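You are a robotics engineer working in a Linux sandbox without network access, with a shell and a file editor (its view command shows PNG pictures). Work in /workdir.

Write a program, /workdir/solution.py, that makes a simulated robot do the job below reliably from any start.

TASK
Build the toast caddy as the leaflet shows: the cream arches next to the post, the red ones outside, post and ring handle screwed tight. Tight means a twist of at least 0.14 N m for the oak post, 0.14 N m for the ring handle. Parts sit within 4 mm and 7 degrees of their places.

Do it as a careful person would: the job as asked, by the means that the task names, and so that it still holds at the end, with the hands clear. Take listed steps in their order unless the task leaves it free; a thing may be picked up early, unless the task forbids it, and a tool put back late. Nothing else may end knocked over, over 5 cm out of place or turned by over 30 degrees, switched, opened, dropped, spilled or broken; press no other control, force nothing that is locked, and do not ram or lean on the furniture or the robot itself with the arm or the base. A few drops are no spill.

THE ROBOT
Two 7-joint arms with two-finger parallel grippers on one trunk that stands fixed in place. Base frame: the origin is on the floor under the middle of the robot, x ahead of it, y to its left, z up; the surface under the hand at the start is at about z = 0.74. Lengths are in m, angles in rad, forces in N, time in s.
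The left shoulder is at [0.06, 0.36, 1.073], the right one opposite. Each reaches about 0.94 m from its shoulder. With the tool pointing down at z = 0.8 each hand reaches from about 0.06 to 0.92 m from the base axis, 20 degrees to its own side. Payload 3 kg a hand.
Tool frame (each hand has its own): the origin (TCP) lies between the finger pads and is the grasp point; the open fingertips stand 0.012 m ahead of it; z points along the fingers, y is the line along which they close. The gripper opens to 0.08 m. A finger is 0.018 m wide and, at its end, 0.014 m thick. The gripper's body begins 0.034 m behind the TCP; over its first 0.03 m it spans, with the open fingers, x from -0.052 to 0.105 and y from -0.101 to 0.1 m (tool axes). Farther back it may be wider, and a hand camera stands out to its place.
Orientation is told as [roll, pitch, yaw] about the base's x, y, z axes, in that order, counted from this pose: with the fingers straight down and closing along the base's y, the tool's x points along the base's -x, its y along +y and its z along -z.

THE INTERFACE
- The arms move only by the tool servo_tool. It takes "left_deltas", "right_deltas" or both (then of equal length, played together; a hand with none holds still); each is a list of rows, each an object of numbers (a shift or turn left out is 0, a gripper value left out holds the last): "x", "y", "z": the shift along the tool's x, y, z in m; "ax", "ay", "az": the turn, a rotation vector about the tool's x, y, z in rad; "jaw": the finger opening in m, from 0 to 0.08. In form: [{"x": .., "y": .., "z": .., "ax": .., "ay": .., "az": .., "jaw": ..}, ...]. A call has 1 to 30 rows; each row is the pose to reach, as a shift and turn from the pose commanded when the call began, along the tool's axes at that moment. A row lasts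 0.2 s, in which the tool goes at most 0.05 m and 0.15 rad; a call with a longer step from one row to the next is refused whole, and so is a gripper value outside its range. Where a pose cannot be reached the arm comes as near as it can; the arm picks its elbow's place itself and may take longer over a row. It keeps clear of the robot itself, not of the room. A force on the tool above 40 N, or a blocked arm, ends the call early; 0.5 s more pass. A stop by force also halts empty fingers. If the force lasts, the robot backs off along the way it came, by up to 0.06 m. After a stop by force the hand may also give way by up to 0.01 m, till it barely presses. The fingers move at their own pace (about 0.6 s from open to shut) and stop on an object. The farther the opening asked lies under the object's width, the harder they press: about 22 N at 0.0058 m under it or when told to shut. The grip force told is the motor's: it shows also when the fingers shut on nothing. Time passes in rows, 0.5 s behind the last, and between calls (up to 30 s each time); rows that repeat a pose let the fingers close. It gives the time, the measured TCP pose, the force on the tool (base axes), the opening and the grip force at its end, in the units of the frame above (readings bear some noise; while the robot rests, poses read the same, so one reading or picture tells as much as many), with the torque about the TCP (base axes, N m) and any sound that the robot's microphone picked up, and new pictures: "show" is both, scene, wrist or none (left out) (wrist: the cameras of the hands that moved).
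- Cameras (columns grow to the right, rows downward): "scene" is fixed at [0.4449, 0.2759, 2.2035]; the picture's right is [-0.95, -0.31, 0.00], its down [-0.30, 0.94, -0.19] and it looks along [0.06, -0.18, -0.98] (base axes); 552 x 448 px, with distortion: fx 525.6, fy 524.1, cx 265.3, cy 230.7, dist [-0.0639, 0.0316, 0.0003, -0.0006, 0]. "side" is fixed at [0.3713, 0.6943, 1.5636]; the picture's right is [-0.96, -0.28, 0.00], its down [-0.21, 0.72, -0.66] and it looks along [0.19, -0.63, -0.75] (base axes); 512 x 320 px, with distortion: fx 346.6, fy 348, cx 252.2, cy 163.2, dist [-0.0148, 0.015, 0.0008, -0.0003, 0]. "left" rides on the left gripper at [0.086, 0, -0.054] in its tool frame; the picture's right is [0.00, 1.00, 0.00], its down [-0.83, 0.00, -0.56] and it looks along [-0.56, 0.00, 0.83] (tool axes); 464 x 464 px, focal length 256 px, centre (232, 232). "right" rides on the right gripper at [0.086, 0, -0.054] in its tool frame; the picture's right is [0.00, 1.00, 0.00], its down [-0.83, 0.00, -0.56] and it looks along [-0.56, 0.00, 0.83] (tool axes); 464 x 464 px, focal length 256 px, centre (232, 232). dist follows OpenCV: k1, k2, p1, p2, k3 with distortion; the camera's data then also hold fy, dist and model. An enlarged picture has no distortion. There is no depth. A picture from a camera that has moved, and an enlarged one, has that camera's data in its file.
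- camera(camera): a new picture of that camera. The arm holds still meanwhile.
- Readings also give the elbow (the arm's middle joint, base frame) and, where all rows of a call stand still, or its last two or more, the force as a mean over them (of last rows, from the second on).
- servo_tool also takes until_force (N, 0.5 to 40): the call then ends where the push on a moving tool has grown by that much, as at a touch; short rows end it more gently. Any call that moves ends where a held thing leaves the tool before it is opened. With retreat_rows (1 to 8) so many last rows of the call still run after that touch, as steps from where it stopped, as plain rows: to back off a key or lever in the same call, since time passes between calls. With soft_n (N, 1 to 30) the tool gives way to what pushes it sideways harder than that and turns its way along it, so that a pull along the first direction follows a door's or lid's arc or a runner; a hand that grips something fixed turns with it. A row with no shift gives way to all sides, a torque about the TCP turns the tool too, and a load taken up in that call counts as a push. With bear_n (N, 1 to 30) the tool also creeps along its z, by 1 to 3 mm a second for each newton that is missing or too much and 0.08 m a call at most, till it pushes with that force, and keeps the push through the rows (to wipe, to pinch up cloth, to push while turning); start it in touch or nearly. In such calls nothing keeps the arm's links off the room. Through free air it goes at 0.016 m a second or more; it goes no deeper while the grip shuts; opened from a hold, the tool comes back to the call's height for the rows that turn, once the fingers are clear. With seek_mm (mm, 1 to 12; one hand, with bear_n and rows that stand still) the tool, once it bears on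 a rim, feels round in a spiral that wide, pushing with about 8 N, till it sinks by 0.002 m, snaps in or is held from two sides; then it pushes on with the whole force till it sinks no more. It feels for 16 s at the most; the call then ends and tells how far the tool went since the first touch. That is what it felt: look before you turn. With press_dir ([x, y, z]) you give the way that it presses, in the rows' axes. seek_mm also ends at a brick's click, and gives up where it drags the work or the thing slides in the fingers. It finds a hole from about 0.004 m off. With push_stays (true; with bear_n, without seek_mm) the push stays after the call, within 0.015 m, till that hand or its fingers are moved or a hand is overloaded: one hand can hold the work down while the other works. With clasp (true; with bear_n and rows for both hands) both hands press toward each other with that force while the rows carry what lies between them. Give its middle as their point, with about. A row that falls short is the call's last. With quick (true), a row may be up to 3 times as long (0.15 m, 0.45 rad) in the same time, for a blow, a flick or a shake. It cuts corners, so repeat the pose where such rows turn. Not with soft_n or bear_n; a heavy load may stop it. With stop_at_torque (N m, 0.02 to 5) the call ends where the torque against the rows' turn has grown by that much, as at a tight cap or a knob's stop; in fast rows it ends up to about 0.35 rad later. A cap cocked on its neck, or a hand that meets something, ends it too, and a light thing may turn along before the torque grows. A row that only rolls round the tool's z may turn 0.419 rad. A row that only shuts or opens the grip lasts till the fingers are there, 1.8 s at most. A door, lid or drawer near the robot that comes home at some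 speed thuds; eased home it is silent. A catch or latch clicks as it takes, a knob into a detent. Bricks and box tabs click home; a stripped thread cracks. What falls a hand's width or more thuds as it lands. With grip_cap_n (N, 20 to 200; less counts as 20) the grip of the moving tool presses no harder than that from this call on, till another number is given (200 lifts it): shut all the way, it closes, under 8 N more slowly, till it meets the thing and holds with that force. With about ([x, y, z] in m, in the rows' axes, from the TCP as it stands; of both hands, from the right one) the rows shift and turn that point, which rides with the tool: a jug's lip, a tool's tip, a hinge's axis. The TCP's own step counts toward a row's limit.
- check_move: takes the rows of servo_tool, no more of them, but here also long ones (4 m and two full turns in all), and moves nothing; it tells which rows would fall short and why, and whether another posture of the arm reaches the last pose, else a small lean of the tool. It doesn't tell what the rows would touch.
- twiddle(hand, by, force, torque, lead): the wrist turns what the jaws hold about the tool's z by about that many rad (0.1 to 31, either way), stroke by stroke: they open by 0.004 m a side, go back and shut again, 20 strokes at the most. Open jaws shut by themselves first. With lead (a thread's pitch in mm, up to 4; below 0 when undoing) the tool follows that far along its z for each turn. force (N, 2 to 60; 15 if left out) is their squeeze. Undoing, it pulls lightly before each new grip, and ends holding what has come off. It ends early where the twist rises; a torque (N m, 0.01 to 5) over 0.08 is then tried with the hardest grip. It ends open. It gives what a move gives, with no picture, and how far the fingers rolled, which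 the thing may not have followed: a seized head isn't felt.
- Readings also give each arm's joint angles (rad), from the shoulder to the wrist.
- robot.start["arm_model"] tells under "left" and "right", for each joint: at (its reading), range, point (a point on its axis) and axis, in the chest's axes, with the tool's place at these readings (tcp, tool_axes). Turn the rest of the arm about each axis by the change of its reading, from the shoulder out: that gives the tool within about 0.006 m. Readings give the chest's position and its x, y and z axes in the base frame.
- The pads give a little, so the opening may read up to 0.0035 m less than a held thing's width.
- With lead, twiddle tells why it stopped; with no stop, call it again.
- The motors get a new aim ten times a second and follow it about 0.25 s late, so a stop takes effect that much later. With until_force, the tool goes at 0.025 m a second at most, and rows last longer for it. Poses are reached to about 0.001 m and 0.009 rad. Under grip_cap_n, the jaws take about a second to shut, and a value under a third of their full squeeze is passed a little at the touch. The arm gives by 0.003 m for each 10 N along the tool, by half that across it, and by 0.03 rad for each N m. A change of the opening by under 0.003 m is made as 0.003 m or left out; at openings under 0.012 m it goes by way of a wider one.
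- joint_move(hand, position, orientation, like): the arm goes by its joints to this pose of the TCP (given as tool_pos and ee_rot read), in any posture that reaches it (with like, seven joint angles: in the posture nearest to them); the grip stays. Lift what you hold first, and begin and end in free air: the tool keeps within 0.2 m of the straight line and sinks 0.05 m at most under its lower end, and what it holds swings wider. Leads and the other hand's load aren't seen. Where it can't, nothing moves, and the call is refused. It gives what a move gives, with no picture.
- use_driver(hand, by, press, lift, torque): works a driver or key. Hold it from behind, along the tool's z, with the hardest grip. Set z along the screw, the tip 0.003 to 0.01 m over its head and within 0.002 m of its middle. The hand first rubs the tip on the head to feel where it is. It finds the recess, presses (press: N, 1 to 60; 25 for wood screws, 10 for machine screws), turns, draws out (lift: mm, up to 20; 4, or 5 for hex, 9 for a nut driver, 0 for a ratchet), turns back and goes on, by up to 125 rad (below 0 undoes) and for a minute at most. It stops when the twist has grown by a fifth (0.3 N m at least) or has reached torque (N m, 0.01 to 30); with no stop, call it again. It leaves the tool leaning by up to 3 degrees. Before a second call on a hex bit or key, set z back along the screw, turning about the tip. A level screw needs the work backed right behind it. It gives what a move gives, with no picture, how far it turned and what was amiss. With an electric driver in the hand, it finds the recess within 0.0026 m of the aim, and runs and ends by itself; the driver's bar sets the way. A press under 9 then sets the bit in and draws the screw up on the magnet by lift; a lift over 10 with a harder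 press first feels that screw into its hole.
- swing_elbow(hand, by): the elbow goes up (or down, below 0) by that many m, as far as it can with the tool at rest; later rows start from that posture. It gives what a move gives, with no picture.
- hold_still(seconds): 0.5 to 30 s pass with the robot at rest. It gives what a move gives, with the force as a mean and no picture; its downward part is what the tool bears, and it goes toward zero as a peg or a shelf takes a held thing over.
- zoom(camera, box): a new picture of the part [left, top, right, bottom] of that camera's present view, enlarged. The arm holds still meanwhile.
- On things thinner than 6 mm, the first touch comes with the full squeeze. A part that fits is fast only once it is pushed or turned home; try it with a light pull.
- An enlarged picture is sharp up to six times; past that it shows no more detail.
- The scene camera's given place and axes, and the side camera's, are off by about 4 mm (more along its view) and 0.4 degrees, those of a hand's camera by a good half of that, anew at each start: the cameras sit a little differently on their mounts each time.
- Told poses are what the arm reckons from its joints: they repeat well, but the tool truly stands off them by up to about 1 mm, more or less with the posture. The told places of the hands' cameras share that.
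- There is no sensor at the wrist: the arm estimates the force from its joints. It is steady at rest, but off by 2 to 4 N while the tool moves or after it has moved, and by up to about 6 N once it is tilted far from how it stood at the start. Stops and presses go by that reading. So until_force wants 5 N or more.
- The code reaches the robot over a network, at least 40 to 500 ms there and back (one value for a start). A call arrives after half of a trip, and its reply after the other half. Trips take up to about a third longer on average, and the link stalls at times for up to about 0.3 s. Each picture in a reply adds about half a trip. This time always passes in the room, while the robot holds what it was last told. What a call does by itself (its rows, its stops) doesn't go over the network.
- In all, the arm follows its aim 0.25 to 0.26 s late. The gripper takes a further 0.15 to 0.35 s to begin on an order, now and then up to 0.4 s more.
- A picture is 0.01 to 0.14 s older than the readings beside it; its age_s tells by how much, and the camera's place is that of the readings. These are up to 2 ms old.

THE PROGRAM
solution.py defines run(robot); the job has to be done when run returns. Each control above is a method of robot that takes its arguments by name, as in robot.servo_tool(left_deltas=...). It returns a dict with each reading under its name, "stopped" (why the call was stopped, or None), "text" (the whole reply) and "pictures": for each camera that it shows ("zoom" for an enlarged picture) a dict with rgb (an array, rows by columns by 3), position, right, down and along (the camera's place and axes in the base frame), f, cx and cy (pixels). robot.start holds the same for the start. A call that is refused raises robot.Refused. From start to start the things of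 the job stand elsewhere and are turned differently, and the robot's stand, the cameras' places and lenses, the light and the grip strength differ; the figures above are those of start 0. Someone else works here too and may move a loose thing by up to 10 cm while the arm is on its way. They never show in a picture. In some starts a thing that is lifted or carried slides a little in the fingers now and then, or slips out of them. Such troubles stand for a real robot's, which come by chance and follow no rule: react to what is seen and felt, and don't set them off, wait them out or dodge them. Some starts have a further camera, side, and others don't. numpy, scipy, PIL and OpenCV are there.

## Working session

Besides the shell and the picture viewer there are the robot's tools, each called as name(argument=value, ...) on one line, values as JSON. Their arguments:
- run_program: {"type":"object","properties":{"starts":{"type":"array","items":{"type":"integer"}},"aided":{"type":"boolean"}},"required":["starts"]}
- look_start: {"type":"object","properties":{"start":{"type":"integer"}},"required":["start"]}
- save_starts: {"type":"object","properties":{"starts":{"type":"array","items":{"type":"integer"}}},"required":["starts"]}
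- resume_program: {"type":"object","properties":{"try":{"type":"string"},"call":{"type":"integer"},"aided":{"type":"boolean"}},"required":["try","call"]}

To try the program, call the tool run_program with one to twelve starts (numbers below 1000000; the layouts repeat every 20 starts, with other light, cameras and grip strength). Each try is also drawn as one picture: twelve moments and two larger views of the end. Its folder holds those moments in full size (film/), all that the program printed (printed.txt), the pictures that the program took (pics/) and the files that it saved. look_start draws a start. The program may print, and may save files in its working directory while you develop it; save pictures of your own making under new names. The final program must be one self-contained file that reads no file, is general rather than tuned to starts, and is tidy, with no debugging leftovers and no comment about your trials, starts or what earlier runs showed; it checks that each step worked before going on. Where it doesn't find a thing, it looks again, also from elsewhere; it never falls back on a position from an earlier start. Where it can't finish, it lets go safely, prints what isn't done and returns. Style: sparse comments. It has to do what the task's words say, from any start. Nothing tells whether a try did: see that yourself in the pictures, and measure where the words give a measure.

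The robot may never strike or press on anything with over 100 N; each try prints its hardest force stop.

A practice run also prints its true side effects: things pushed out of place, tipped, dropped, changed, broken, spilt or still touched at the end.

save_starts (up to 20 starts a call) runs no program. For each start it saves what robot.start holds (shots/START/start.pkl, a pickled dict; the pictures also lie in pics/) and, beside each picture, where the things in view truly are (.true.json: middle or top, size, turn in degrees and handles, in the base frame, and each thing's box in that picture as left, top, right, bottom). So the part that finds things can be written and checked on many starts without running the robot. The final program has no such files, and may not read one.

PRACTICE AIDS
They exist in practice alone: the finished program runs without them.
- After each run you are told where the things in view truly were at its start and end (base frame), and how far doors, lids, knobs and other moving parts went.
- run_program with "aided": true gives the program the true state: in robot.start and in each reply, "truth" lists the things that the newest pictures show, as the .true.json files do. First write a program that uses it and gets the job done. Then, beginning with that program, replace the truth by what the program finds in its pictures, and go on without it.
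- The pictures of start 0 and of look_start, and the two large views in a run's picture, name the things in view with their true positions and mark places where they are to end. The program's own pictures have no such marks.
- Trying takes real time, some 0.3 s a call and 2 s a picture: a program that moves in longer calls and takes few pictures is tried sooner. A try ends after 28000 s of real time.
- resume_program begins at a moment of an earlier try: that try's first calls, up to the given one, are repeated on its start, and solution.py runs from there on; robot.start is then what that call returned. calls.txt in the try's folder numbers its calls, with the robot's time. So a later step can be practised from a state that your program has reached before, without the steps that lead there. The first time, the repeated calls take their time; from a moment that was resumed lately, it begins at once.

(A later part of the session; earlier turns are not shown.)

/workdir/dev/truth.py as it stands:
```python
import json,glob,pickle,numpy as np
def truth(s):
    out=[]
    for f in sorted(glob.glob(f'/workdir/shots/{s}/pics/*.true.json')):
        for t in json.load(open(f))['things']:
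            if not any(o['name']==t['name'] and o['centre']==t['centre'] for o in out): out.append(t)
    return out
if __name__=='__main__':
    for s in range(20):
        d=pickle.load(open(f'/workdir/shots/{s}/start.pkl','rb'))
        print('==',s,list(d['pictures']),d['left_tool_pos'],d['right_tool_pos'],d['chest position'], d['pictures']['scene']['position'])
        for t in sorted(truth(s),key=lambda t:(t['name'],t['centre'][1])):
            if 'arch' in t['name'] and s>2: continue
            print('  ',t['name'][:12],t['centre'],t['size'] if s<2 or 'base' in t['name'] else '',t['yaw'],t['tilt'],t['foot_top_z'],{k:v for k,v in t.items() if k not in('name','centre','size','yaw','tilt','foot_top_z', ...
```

View /workdir/dev/scenes0.png

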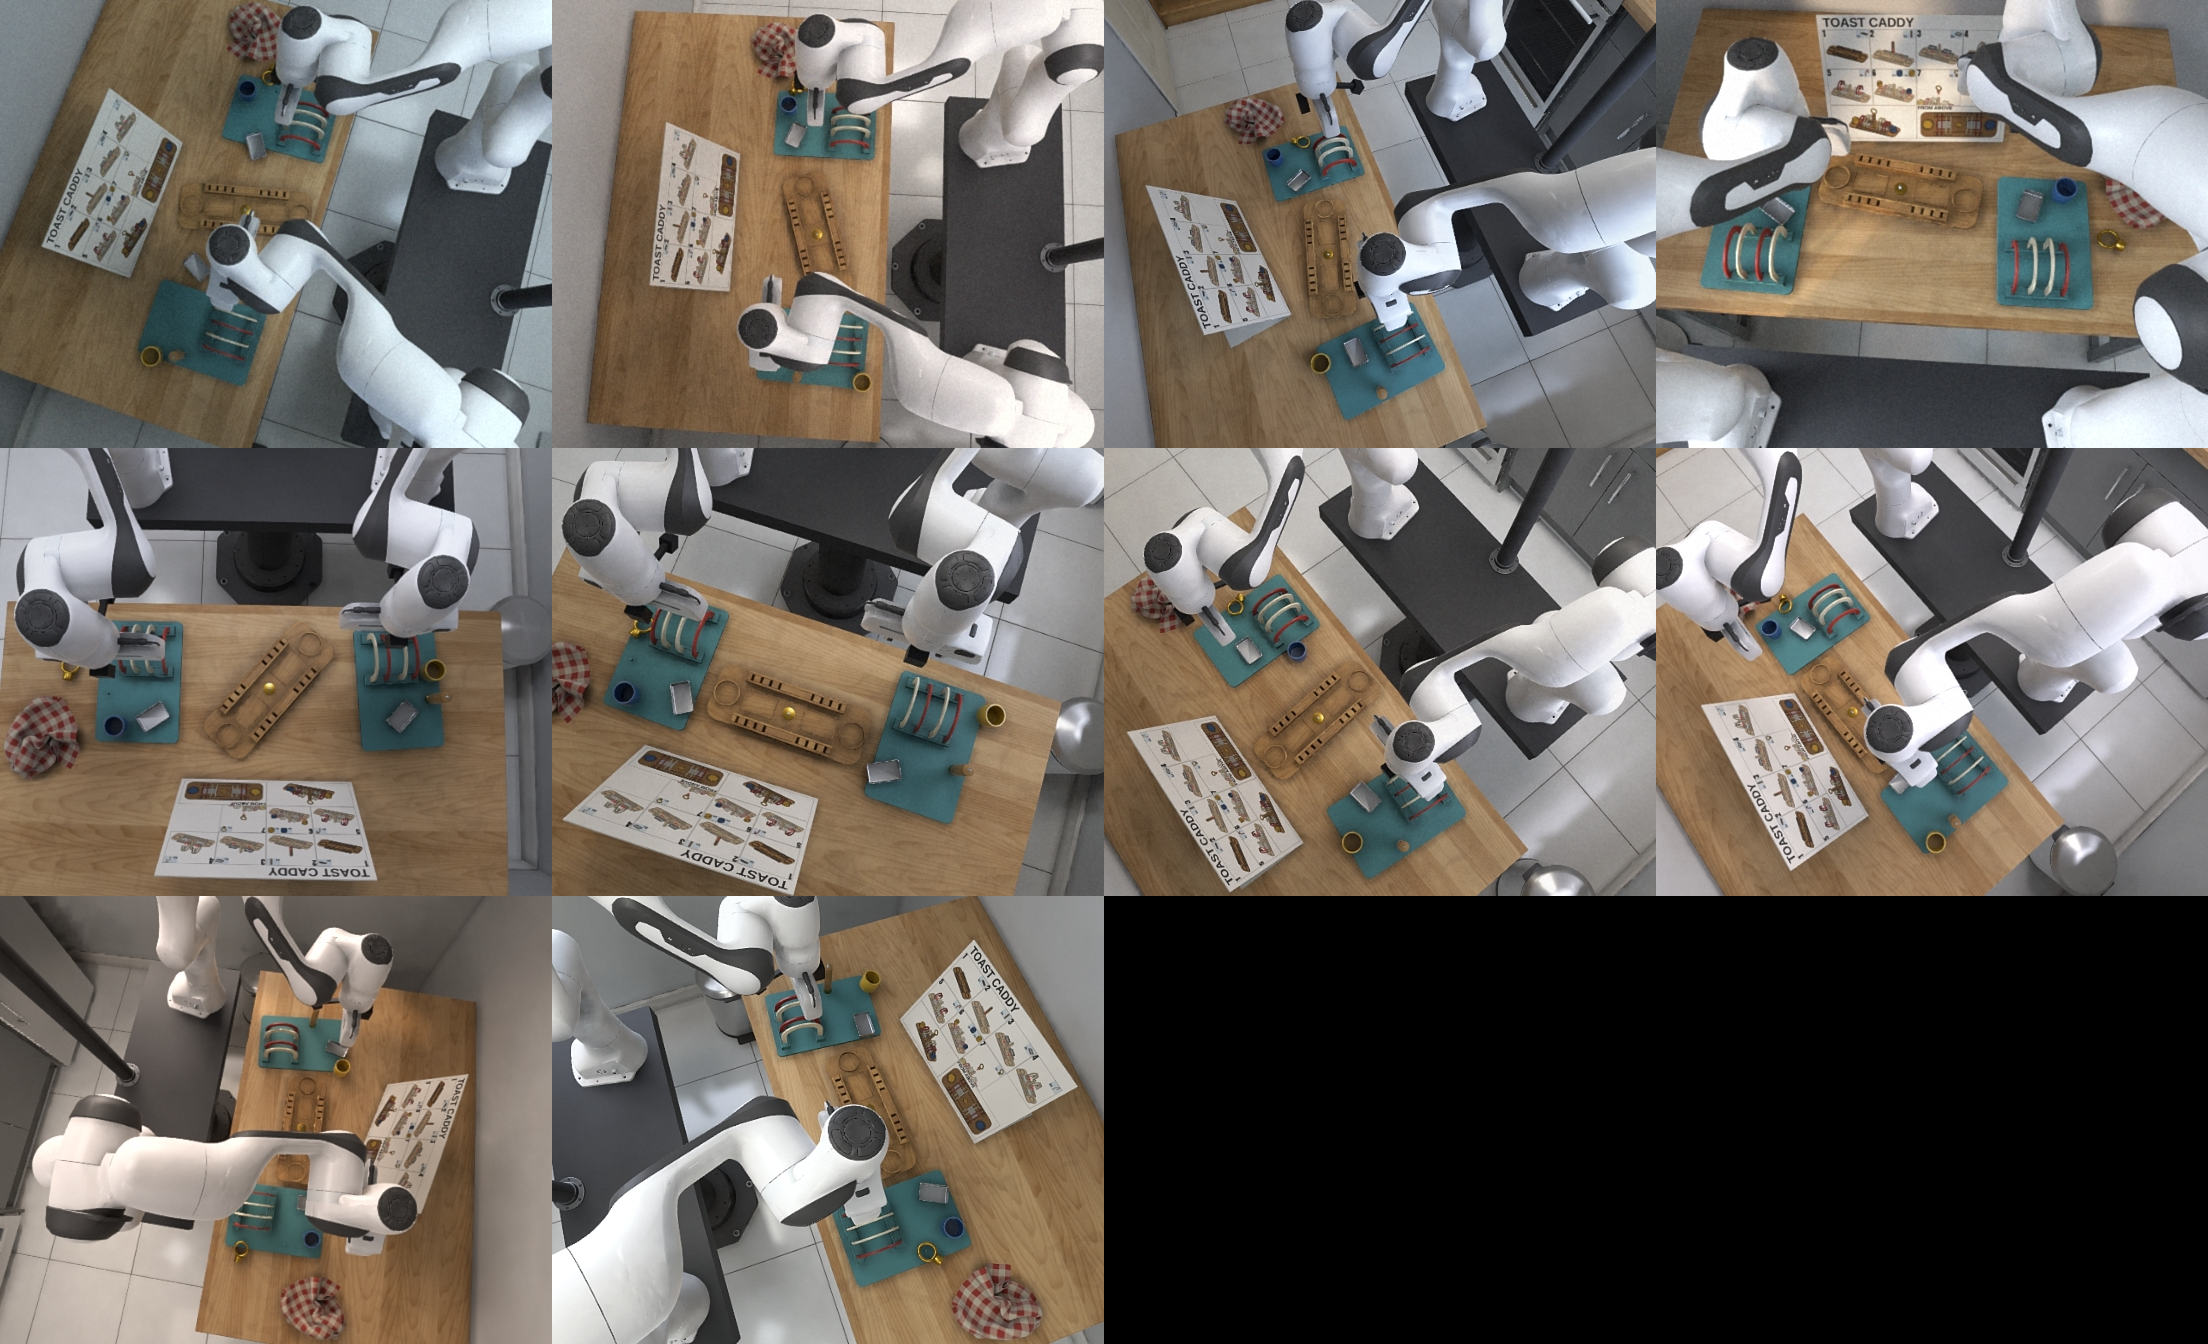

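```bash
cd /workdir; cat > dev/basic.py <<'E'
import numpy as np, cv2, pickle, time
from scipy.spatial.transform import Rotation as Rot
R0=np.diag([-1.,1,-1])
def rot_of(rpy): return Rot.from_euler('xyz',rpy).as_matrix()@R0
def down(yaw,pitch=0.,roll=0.): return Rot.from_euler('xyz',[roll,pitch,yaw]).as_matrix()@R0
class B:
    def __init__(s,robot):
        s.r=robot; s.last=robot.start; s.n=0
    def pose(s,h): return np.array(s.last[h+'_tool_pos']),rot_of(s.last[h+'_ee_rot'])
    def move(s,h,p,R=None,jaw=None,step=0.045,**kw):
        for _ in range(4):
            p0,Ra=s.pose(h)
            if R is None: R=Ra
            d=Ra.T@(np.array(p)-p0); w=Rot.from_matrix(Ra.T@R).as_rotvec()
            n=max(1,int(np.ceil(max(np.linalg.norm(d)/step,np.linalg.norm(w)/0.14))))
            rows=[]
            for i in range(1,min(n,30)+1):
                f=i/n; r=dict(zip(('x','y','z','ax','ay','az'),map(float,np.r_[d*f,w*f])))
                if jaw is not None: r['jaw']=jaw
                rows.append(r)
            s.last=s.r.servo_tool(**{h+'_deltas':rows},**kw)
            if s.last['stopped']: print('stopped',s.last['stopped'])
            if n<=30: break
        return s.last
    def save(s,name,p):
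        pickle.dump(dict(p,state={k:v for k,v in s.last.items() if k not in('pictures','text','arm_model')}),open(name+'.pkl','wb'))
        cv2.imwrite(name+'.png',p['rgb'][...,::-1])
    def cam(s,c,name):
        r=s.r.camera(camera=c); s.save(name,r['pictures'][c]); return r
    def zoom(s,c,box,name):
        r=s.r.zoom(camera=c,box=[int(b) for b in box]); s.save(name,r['pictures']['zoom']); return r
E
cat dev/basic.py > solution.py; cat >> solution.py <<'E'
def run(robot):
    b=B(robot)
    print([t['name'] for t in robot.start.get('truth',[])])
    b.move('right',[0.45,-0.40,1.1],down(0))
    b.move('left',[0.72,0.0,1.05],down(0,-0.5))
    print(b.last['text'])
    r=b.cam('left','leaf'); print(r['text']); print(r.keys())
    r=b.zoom('left',[60,60,404,404],'leafz'); print(r['text']); print({k:(v if k!='rgb' else v.shape) for k,v in r['pictures']['zoom'].items()})
    for i in range(3):
        for j in range(3):
            b.zoom('left',[40+j*120,40+i*100,40+j*120+150,40+i*100+150],f'leaf{i}{j}')
    b.move('left',[0.6,0.0,0.92],down(0,0.3))
    b.cam('left','base')
    b.zoom('left',[150,100,330,280],'basez')
    b.move('left',[0.62,0.38,0.98],down(0,0))
    b.cam('left','lb')
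    b.zoom('left',[130,60,330,260],'lbz')
    b.move('right',[0.66,-0.40,0.9],down(0,0))
    b.cam('right','rb')
    b.zoom('right',[130,120,330,320],'rbz')
    print(b.last['text'])
E
```

```text
(no output)
```

run_program(starts=[0], aided=true)

```text
start 0: the program ran to its end; ended at 14 s after 22 calls; force stops 0; side effects: none; picture: runs/002_start0/film.png
truly, at the start (base frame, m): toast caddy base middle [0.606, -0.022, 0.755], turned 12.0 degrees; tall arch middle [0.537, 0.334, 0.795], turned -90.0 degrees; tall arch middle [0.537, 0.264, 0.795], turned -90.0 degrees; low arch middle [0.537, 0.369, 0.785], turned -90.0 degrees; low arch middle [0.537, 0.299, 0.785], turned -90.0 degrees; tall arch middle [0.517, -0.287, 0.795], turned -88.0 degrees; tall arch middle [0.518, -0.322, 0.795], turned -88.0 degrees; low arch middle [0.516, -0.252, 0.785], turned -88.0 degrees; low arch middle [0.52, -0.357, 0.785], turned -88.0 degrees; crumb tray middle [0.683, 0.172, 0.747], turned -29.0 degrees; butter pot middle [0.716, 0.437, 0.768], turned -101.0 degrees; crumb tray middle [0.635, -0.213, 0.755], turned 123.0 degrees; jam pot middle [0.71, -0.362, 0.768], turned -88.0 degrees; oak post middle [0.647, 0.412, 0.81], turned -90.0 degrees; ring handle middle [0.664, -0.439, 0.752], turned 178.0 degrees; teal drying board middle [0.594, -0.322, 0.753], turned -88.0 degrees
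truly, at the end (base frame, m): toast caddy base middle [0.606, -0.022, 0.755], turned 12.0 degrees; tall arch middle [0.537, 0.334, 0.795], turned -90.0 degrees; tall arch middle [0.537, 0.264, 0.795], turned -90.0 degrees; low arch middle [0.537, 0.369, 0.785], turned -90.0 degrees; low arch middle [0.537, 0.299, 0.785], turned -90.0 degrees; tall arch middle [0.517, -0.287, 0.795], turned -88.0 degrees; tall arch middle [0.518, -0.322, 0.795], turned -88.0 degrees; low arch middle [0.516, -0.252, 0.785], turned -88.0 degrees; low arch middle [0.52, -0.357, 0.785], turned -88.0 degrees; crumb tray middle [0.683, 0.172, 0.747], turned -29.0 degrees; butter pot middle [0.716, 0.437, 0.768], turned -101.0 degrees; crumb tray middle [0.635, -0.213, 0.755], turned 123.0 degrees; jam pot middle [0.71, -0.362, 0.768], turned -88.0 degrees; oak post middle [0.647, 0.412, 0.81], turned -90.0 degrees; ring handle middle [0.664, -0.439, 0.752], turned 178.0 degrees; teal drying board middle [0.594, -0.322, 0.753], turned -88.0 degrees
['toast caddy base', 'tall arch', 'tall arch', 'low arch', 'low arch', 'tall arch', 'tall arch', 'low arch', 'low arch', 'crumb tray', 'butter pot', 'crumb tray', 'jam pot', 'oak post', 'ring handle', 'teal drying board']
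clock: 3.9
left_tool_pos: [0.7199, 0.0011, 1.0501]
left_ee_rot: [-0.005, -0.497, 0.003]
left_force: [2.7, -1.8, -0.8]
left_ft_torque: [0.15, 0.03, 0.13]
left_gripper_width: 0.0801
left_grasp_force: 0.0
left_joint angles: [0.473, 0.454, 0.063, 1.634, -0.443, 0.661, 0.826]
left_elbow: [0.2471, 0.258, 1.3209]
right_tool_pos: [0.45, -0.3999, 1.0998]
right_ee_rot: [0.0, 0.0, -0.002]
right_force: [-0.5, -0.6, -2.3]
right_ft_torque: [-0.05, -0.07, 0.01]
right_gripper_width: 0.0801
right_grasp_force: 0.1
right_joint angles: [-0.01, -0.504, -0.082, 2.498, -0.044, 1.147, -0.063]
right_elbow: [-0.0211, -0.3661, 1.3891]
left joints allow a turn about the tool's z of: [4.712, -1.92]
chest position: [-0.0, 0.0002, 1.0731]
chest axes: [[1.0, 0.0, 0.0], [0.0, 1.0, 0.0], [0.0, 0.0, 1.0]]
taken
dict_keys(['stopped', 'text', 'taken', 'truth', 'pictures'])
1.35 times; it has an f, cx and cy of its own
{'position': array([6.1950e-01, 7.0000e-04, 1.0573e+00]), 'right': array([-0.001 ,  1.    , -0.0043]), 'down': array([0.4588, 0.0043, 0.8885]), 'along': array([ 0.8885, -0.001 , -0.4588]), 'f': 345.5, 'cx': 232.0, 'cy': 232.0, 'age_s': 0.033, 'rgb': (464, 464, 3)}
clock: 13.7
left_tool_pos: [0.6197, 0.3797, 0.979]
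left_ee_rot: [0.002, 0.004, 0.0]
left_force: [-0.2, -1.5, 0.2]
left_ft_torque: [0.04, 0.07, -0.13]
left_gripper_width: 0.0801
left_grasp_force: 0.0
left_joint angles: [-0.066, 0.145, 0.031, 2.133, -0.009, 0.867, -0.028]
left_elbow: [0.1868, 0.3659, 1.3741]
right_tool_pos: [0.6599, -0.4003, 0.9011]
right_ee_rot: [0.0, 0.0, -0.002]
right_force: [-0.4, 0.1, -1.6]
right_ft_torque: [-0.08, 0.05, 0.06]
right_gripper_width: 0.0801
right_grasp_force: 0.0
right_joint angles: [0.005, 0.379, -0.073, 2.023, 0.04, 0.74, -0.093]
right_elbow: [0.2529, -0.365, 1.3359]
right joints allow a turn about the tool's z of: [2.793, -4.189]
chest position: [0.0001, 0.0003, 1.0731]
chest axes: [[1.0, 0.0, -0.0001], [0.0, 1.0, 0.0], [0.0001, 0.0, 1.0]]
```

```bash
cd /workdir; ls runs/002_start0 runs/002_start0/pics; cat runs/002_start0/calls.txt | head -30; cat > dev/mont.py <<'E'
import sys
from PIL import Image, ImageDraw
def mont(out,files,cols=3,scale=1.0):
    ims=[Image.open(f).convert('RGB') for f in files]
    ims=[i.resize((int(i.width*scale),int(i.height*scale)),Image.LANCZOS) for i in ims]
    w=max(i.width for i in ims);h=max(i.height for i in ims)
    W=Image.new('RGB',(w*min(cols,len(ims)),h*((len(ims)+cols-1)//cols)))
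    for k,i in enumerate(ims):
        ImageDraw.Draw(i).text((3,3),files[k].split('/')[-1][:-4],fill=(255,0,255))
        W.paste(i,(w*(k%cols),h*(k//cols)))
    W.save(out)
if __name__=='__main__': mont(sys.argv[1],sys.argv[4:],int(sys.argv[2]),float(sys.argv[3]))
E
cd runs/002_start0; python3 ../../dev/mont.py /workdir/dev/m.png 3 1 leaf[012][012].png;  python3 ../../dev/mont.py /workdir/dev/m2.png 3 1 base.png basez.png lb.png lbz.png rb.png rbz.png
```

```text
runs/002_start0:
base.pkl
base.png
basez.pkl
basez.png
calls.txt
film
film.png
lb.pkl
lb.png
lbz.pkl
lbz.png
leaf.pkl
leaf.png
leaf00.pkl
leaf00.png
leaf01.pkl
leaf01.png
leaf02.pkl
leaf02.png
leaf10.pkl
leaf10.png
leaf11.pkl
leaf11.png
leaf12.pkl
leaf12.png
leaf20.pkl
leaf20.png
leaf21.pkl
leaf21.png
leaf22.pkl
leaf22.png
leafz.pkl
leafz.png
pics
printed.txt
rb.pkl
rb.png
rbz.pkl
rbz.png
solution.py

runs/002_start0/pics:
000_left.json
000_left.png
000_right.json
000_right.png
000_scene.json
000_scene.png
000_side.json
000_side.png
003_left.json
003_left.png
004_zoom.json
004_zoom.png
005_zoom.json
005_zoom.png
006_zoom.json
006_zoom.png
007_zoom.json
007_zoom.png
008_zoom.json
008_zoom.png
009_zoom.json
009_zoom.png
010_zoom.json
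010_zoom.png
012_zoom.json
012_zoom.png
013_zoom.json
013_zoom.png
014_zoom.json
014_zoom.png
016_left.json
016_left.png
017_zoom.json
017_zoom.png
020_left.json
020_left.png
021_zoom.json
021_zoom.png
023_right.json
023_right.png
024_zoom.json
024_zoom.png
1 1.4 s servo_tool
2 3.9 s servo_tool
3 4.0 s camera
4 4.2 s zoom
5 4.3 s zoom
6 4.4 s zoom
7 4.6 s zoom
8 4.7 s zoom
9 4.9 s zoom
10 5.0 s zoom
11 5.2 s zoom
12 5.3 s zoom
13 5.4 s zoom
14 8.0 s servo_tool
15 8.1 s camera
16 8.3 s zoom
17 10.7 s servo_tool
18 10.8 s camera
19 10.9 s zoom
20 13.7 s servo_tool
21 13.8 s camera
22 14.0 s zoom
```

View /workdir/dev/m.png

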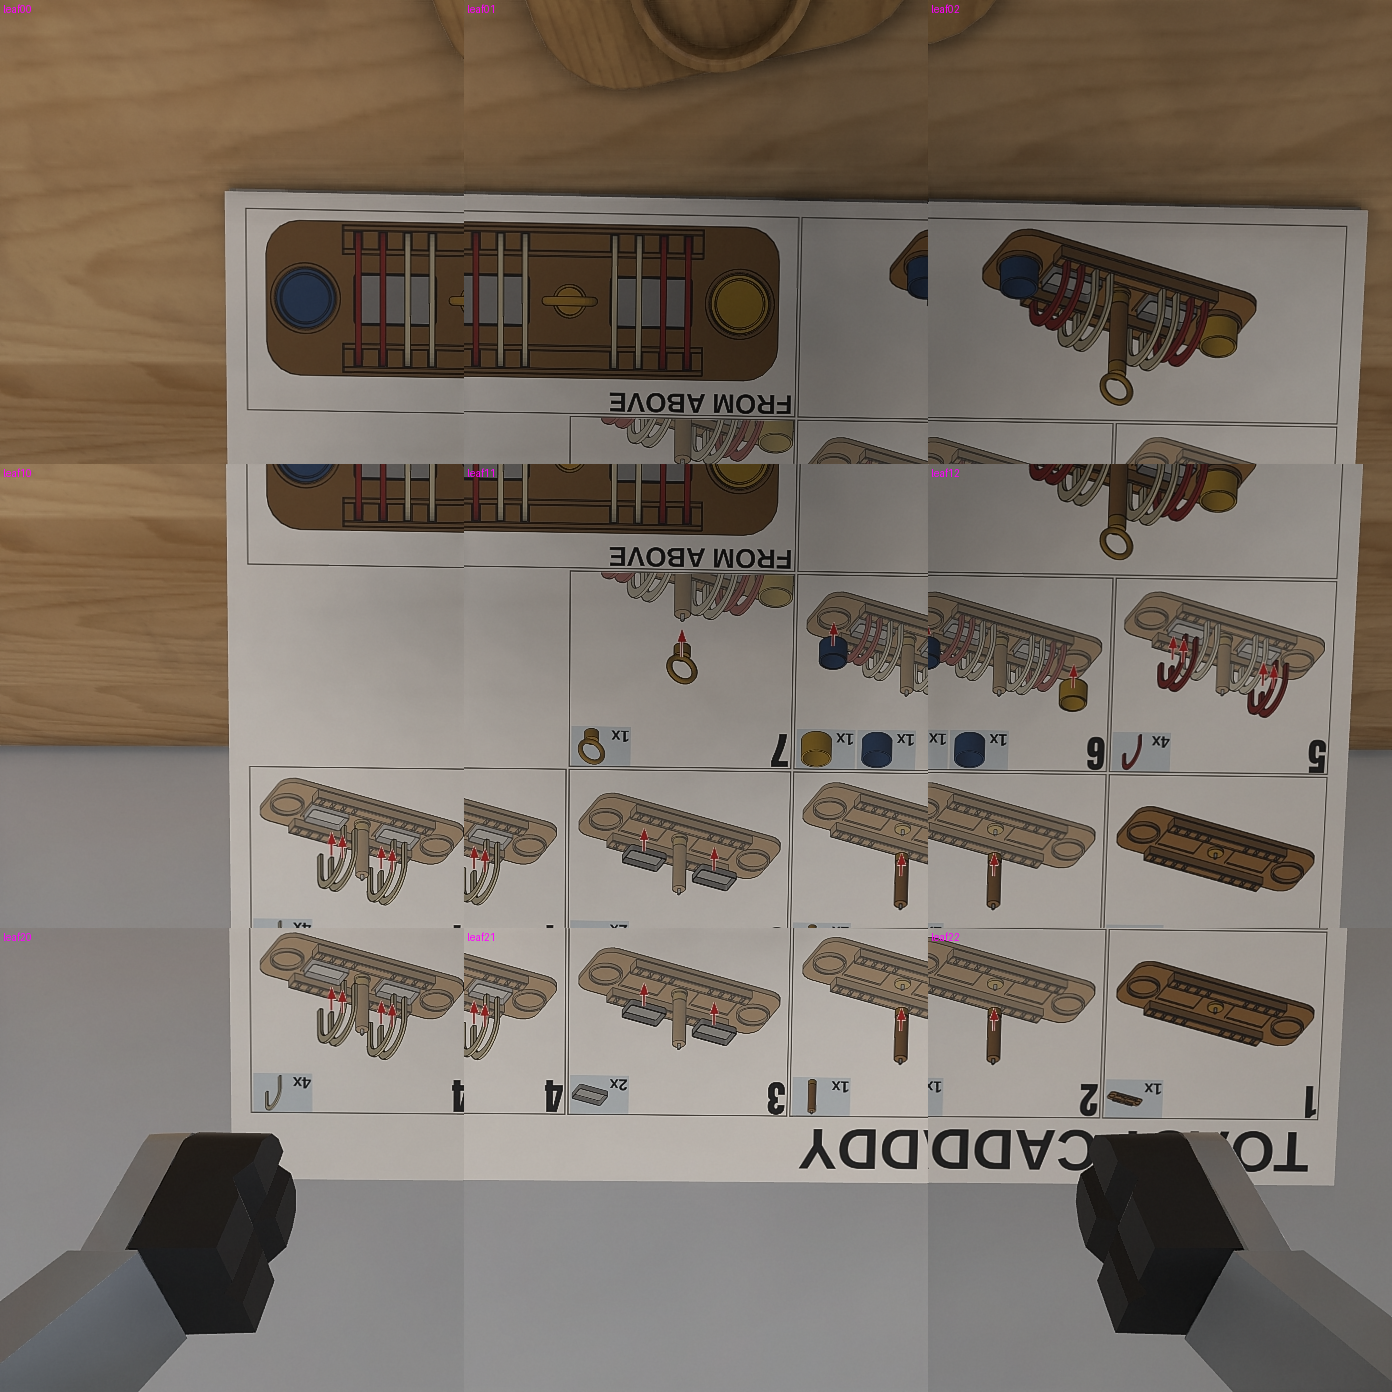

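View /workdir/dev/m2.png

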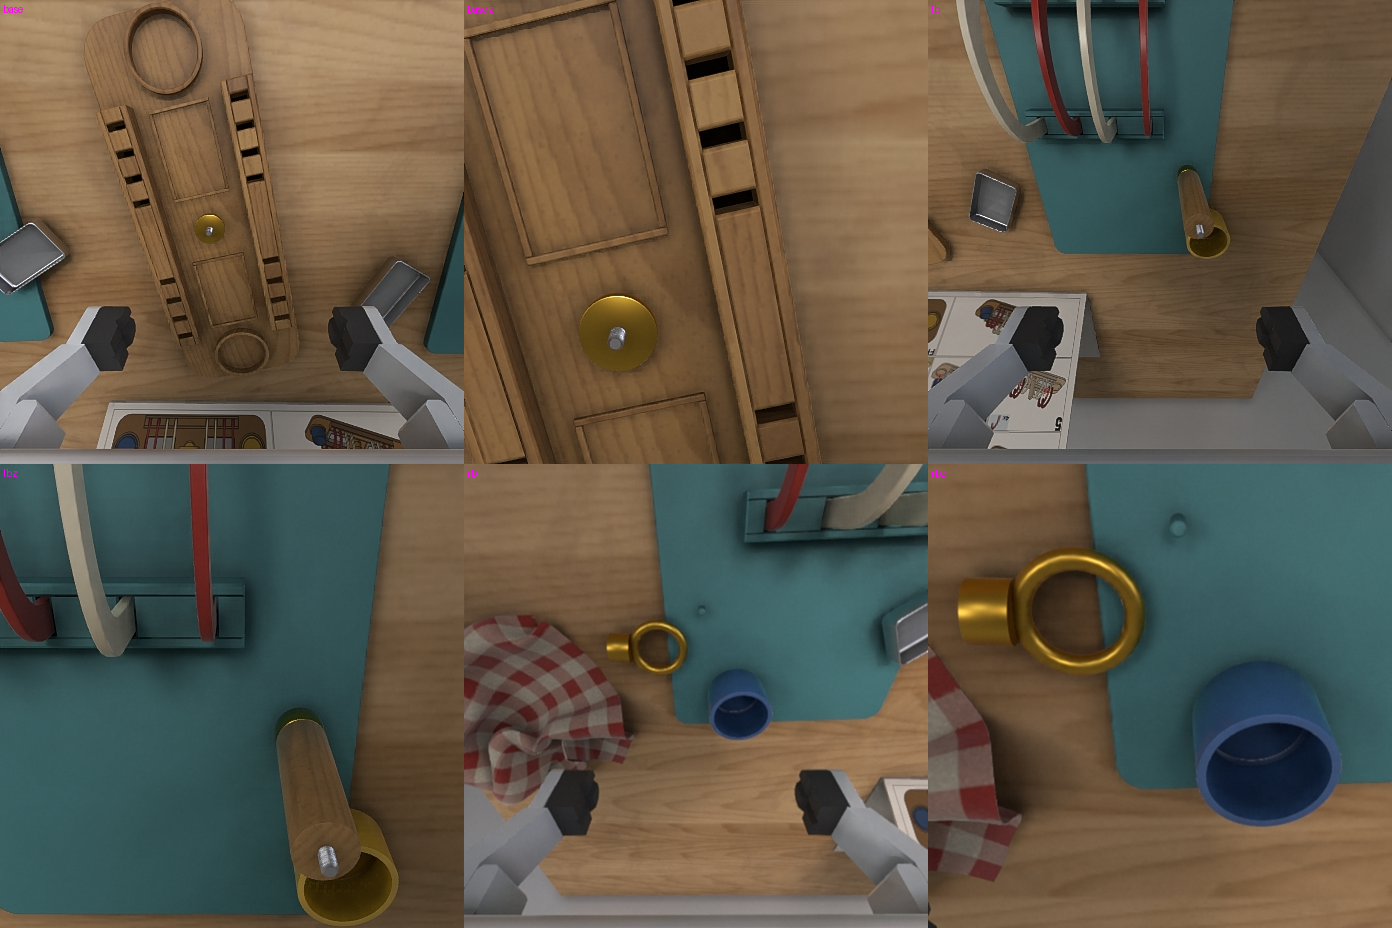

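View /workdir/runs/002_start0/film.png

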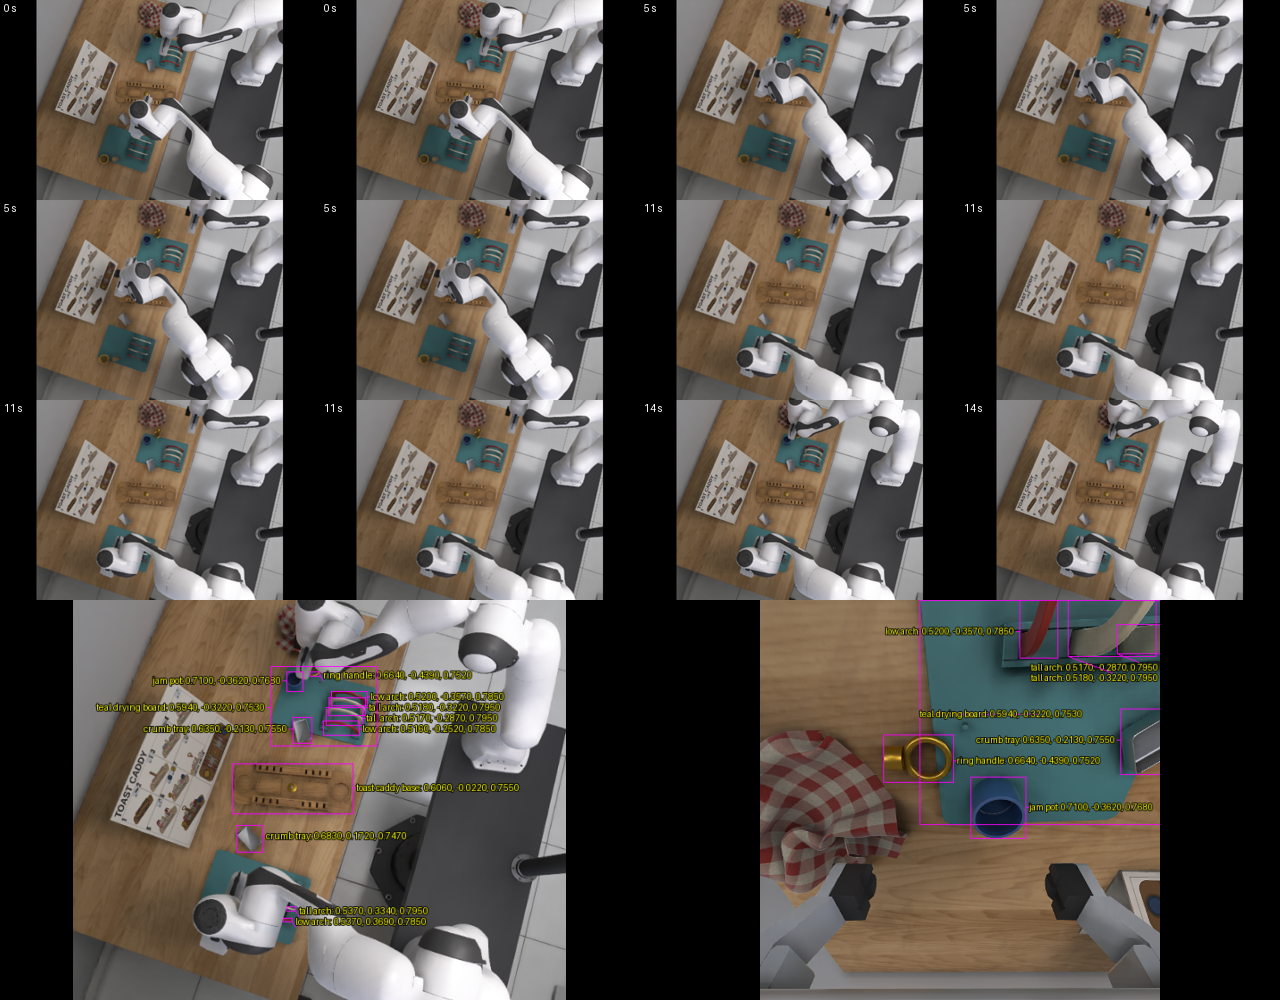

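```bash
cd /workdir; python3 - <<'E'
import sys; sys.path.insert(0,'dev')
import pickle,numpy as np,cv2
# crop around ring in right start pictures
from truth import truth
ims=[]
for s in range(20):
    d=pickle.load(open(f'shots/{s}/start.pkl','rb'))
    p=d['pictures']['right']
    c=np.array([t for t in truth(s) if t['name']=='ring handle'][0]['centre'])
    v=c-p['position']; u=p['cx']+p['f']*(v@p['right'])/(v@p['along']); w=p['cy']+p['f']*(v@p['down'])/(v@p['along'])
    M=np.array([[2.5,0,160-2.5*u],[0,2.5,160-2.5*w]])
    im=cv2.warpAffine(p['rgb'],M,(320,320),flags=cv2.INTER_CUBIC)
    cv2.putText(im,str(s),(3,20),0,0.7,(255,0,255),2)
    ims.append(im)
cv2.imwrite('dev/m.png',np.vstack([np.hstack(ims[i*5:i*5+5]) for i in range(4)])[...,::-1])
E
```

```text
(no output)
```

View /workdir/dev/m.png

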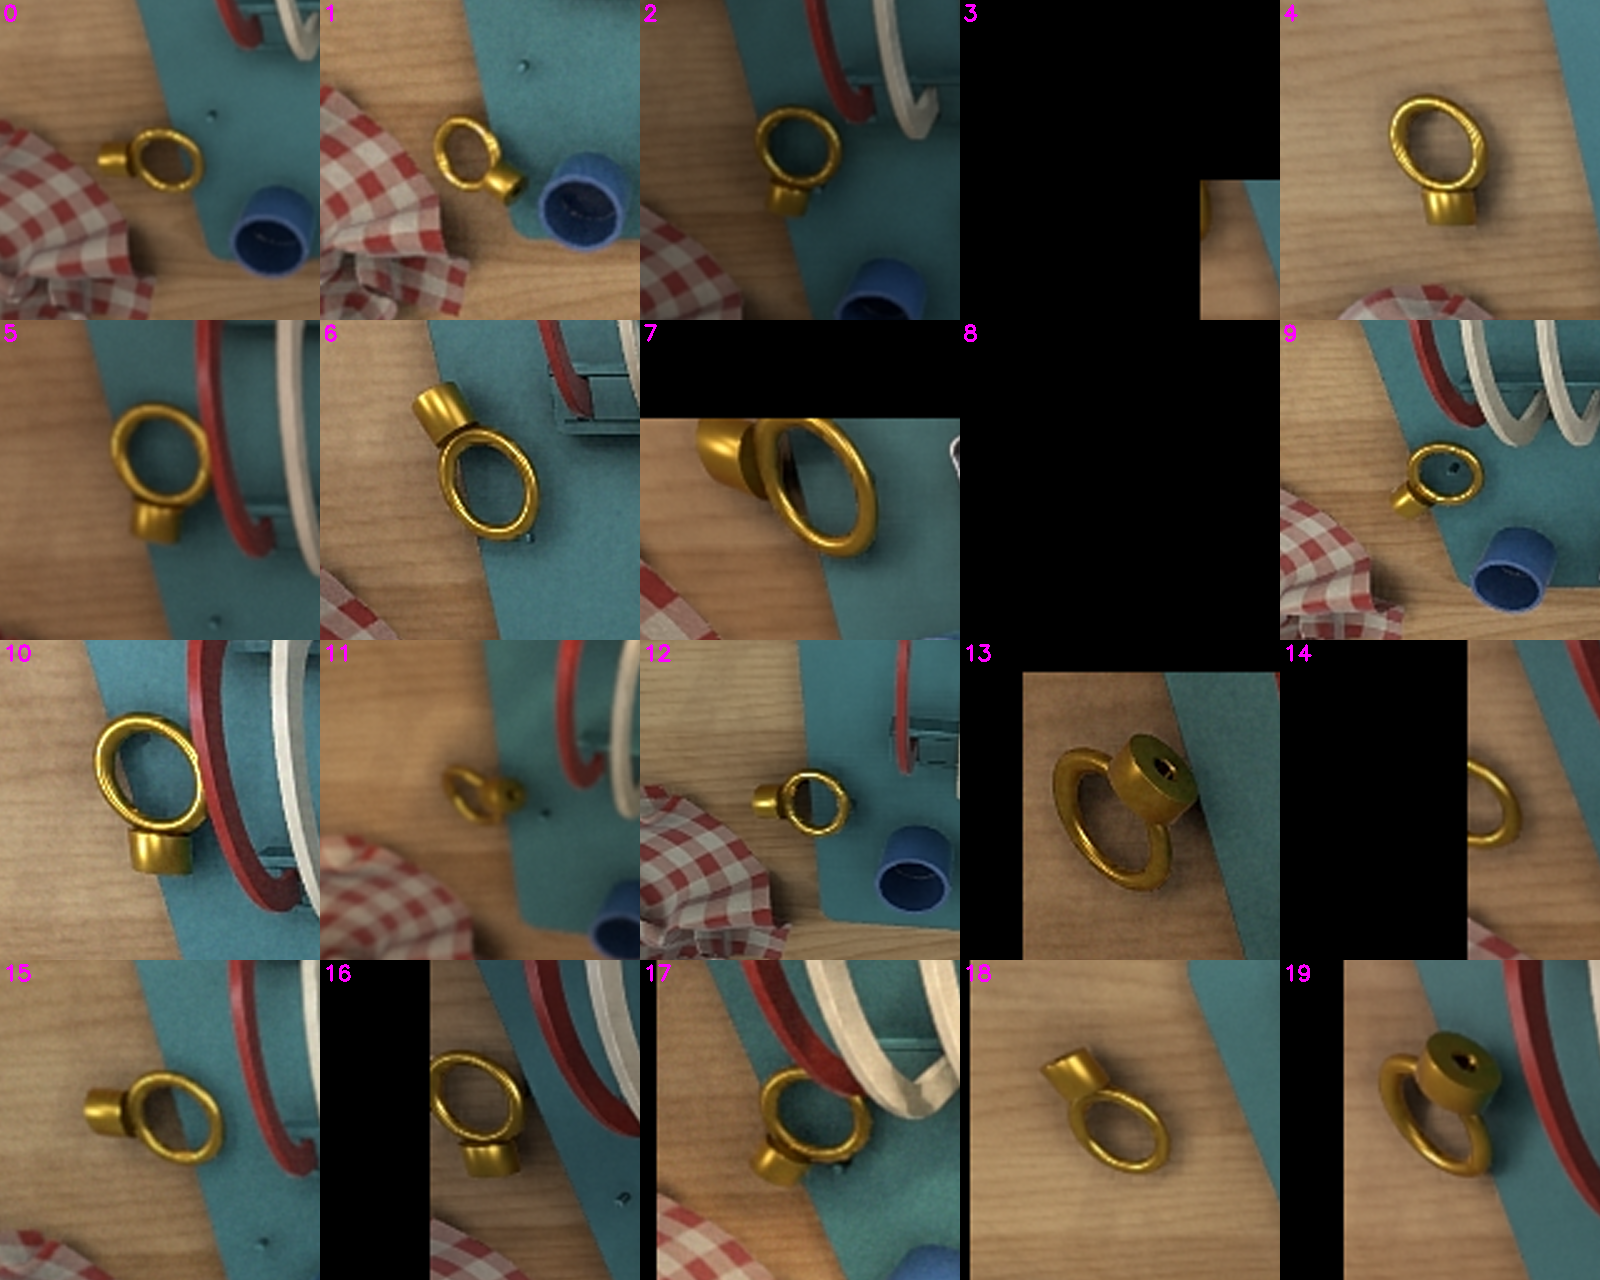

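```bash
cd /workdir
cat dev/basic.py > solution.py; cat >> solution.py <<'E'
CAM=np.array([0.086,0,-0.054]); AL=np.array([-0.562,0,0.827])
def lookpose(t,dist,yaw,pitch):
    R=down(yaw,pitch); c=np.array(t)-R@AL*dist
    return c-R@CAM,R
def run(robot):
    b=B(robot)
    t0=time.time()
    c=np.array([0.606,-0.022,0.76]); yw=np.radians(12); ax=np.array([np.cos(yw),np.sin(yw),0])
    b.move('right',[0.45,-0.42,1.1],down(0))
    k=0
    for h in ('left','right'):
        sg=1 if h=='left' else -1
        for (off,dist,yaw,pitch) in [(0,.33,yw,.597),(0,.3,yw-sg*1.57,.597),(0,.3,yw-sg*1.57,0),(0,.3,yw-sg*2.6,0.2),(0,.3,yw,0),(0,.3,yw+sg*1.2,.2),(0,.3,yw-sg*.6,.3)]:
            p,R=lookpose(c+ax*off,dist,yaw,pitch)
            b.move(h,p,R)
            b.zoom(h,[100,60,364,324],f'cal_{h}_{k}'); k+=1
        if h=='left':
            for i,off in enumerate([-.14,-.075,0,.075,.14]):
                p,R=lookpose(c+ax*off,.22,yw,.597)
                b.move(h,p,R); b.zoom(h,[137,137,327,327],f'top_{i}')
            p,R=lookpose(c-ax*.078+np.array([-ax[1],ax[0],0])*.055,.2,yw,.597)
            b.move(h,p,R); b.zoom(h,[177,177,287,287],f'slot'); b.zoom(h,[212,200,252,240],f'slot2')
            for i,off in enumerate([-.14,-.06,0]):
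                p,R=lookpose(c+ax*off,.25,yw-1.5708,-.35)
                b.move(h,p,R); b.zoom(h,[167,167,297,297],f'obl_{i}')
            b.move('left',[0.5,0.35,1.1],down(0))
    # look at the left hand with the right camera
    b.move('right',[0.5,-0.3,1.1],down(0))
    b.move('left',[0.55,0.1,1.05],down(np.pi/2-.0),jaw=0.01)
    p,R=lookpose([.55,.1,1.08],.33,np.pi/2,-0.974)
    b.move('right',p,R)
    b.cam('right','hand0'); b.zoom('right',[132,132,332,332],'hand0z')
    b.move('left',[0.55,0.1,1.05],down(np.pi/2-.0),jaw=0.05)
    b.zoom('right',[132,132,332,332],'hand1z')
    b.move('left',[0.55,0.1,1.05],down(0),jaw=0.01)
    b.cam('right','hand2'); b.zoom('right',[132,132,332,332],'hand2z')
    b.cam('left','fingers')
    print(b.last['text'],time.time()-t0)
E
```

```text
(no output)
```

run_program(starts=[0], aided=true)

```text
start 0: the program ran to its end; ended at 71 s after 60 calls; force stops 0; side effects: none; picture: runs/003_start0/film.png
truly, at the start (base frame, m): toast caddy base middle [0.606, -0.022, 0.755], turned 12.0 degrees; tall arch middle [0.537, 0.334, 0.795], turned -90.0 degrees; tall arch middle [0.537, 0.264, 0.795], turned -90.0 degrees; low arch middle [0.537, 0.369, 0.785], turned -90.0 degrees; low arch middle [0.537, 0.299, 0.785], turned -90.0 degrees; tall arch middle [0.517, -0.287, 0.795], turned -88.0 degrees; tall arch middle [0.518, -0.322, 0.795], turned -88.0 degrees; low arch middle [0.516, -0.252, 0.785], turned -88.0 degrees; low arch middle [0.52, -0.357, 0.785], turned -88.0 degrees; crumb tray middle [0.683, 0.172, 0.747], turned -29.0 degrees; butter pot middle [0.716, 0.437, 0.768], turned -101.0 degrees; crumb tray middle [0.635, -0.213, 0.755], turned 123.0 degrees; jam pot middle [0.71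, -0.362, 0.768], turned -88.0 degrees; oak post middle [0.647, 0.412, 0.81], turned -90.0 degrees; ring handle middle [0.664, -0.439, 0.752], turned 178.0 degrees; teal drying board middle [0.594, -0.322, 0.753], turned -88.0 degrees
truly, at the end (base frame, m): toast caddy base middle [0.606, -0.022, 0.755], turned 12.0 degrees; tall arch middle [0.537, 0.334, 0.795], turned -90.0 degrees; tall arch middle [0.537, 0.264, 0.795], turned -90.0 degrees; low arch middle [0.537, 0.369, 0.785], turned -90.0 degrees; low arch middle [0.537, 0.299, 0.785], turned -90.0 degrees; tall arch middle [0.517, -0.287, 0.795], turned -88.0 degrees; tall arch middle [0.518, -0.322, 0.795], turned -88.0 degrees; low arch middle [0.516, -0.252, 0.785], turned -88.0 degrees; low arch middle [0.52, -0.357, 0.785], turned -88.0 degrees; crumb tray middle [0.683, 0.172, 0.747], turned -29.0 degrees; butter pot middle [0.716, 0.437, 0.768], turned -101.0 degrees; crumb tray middle [0.635, -0.213, 0.755], turned 123.0 degrees; jam pot middle [0.71, -0.362, 0.768], turned -88.0 degrees; oak post middle [0.647, 0.412, 0.81], turned -90.0 degrees; teal drying board middle [0.612, 0.337, 0.753], turned -90.0 degrees; teal drying board middle [0.594, -0.322, 0.753], turned -88.0 degrees
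clock: 70.7
left_tool_pos: [0.55, 0.0998, 1.0505]
left_ee_rot: [0.0, 0.003, 0.0]
left_force: [0.6, -0.8, 0.2]
left_ft_torque: [-0.12, -0.03, -0.08]
left_gripper_width: 0.0102
left_grasp_force: 0.1
left_joint angles: [-1.438, -0.131, 1.894, 2.068, 0.147, 1.04, 0.382]
left_elbow: [0.1291, 0.2829, 1.383]
right_tool_pos: [0.551, -0.1379, 1.121]
right_ee_rot: [-0.009, -0.979, 1.576]
right_force: [-2.3, -1.0, -0.5]
right_ft_torque: [-0.04, -0.14, -0.16]
right_gripper_width: 0.0801
right_grasp_force: 0.0
right_joint angles: [0.634, -0.131, -0.443, 2.246, 1.072, 1.094, -1.955]
right_elbow: [0.1069, -0.369, 1.396]
left joints allow a turn about the tool's z of: [4.014, -2.269]
chest position: [-0.0, 0.0003, 1.0731]
chest axes: [[1.0, 0.0, 0.0], [0.0, 1.0, 0.0], [0.0, 0.0, 1.0]] 67.55741453170776
```

```bash
cd /workdir/runs/003*; python3 ../../dev/mont.py /workdir/dev/m.png 3 1 hand*.png fingers.png;  python3 ../../dev/mont.py /workdir/dev/m2.png 4 1 top_[012].png slot*.png obl*.png
```

```text
(no output)
```

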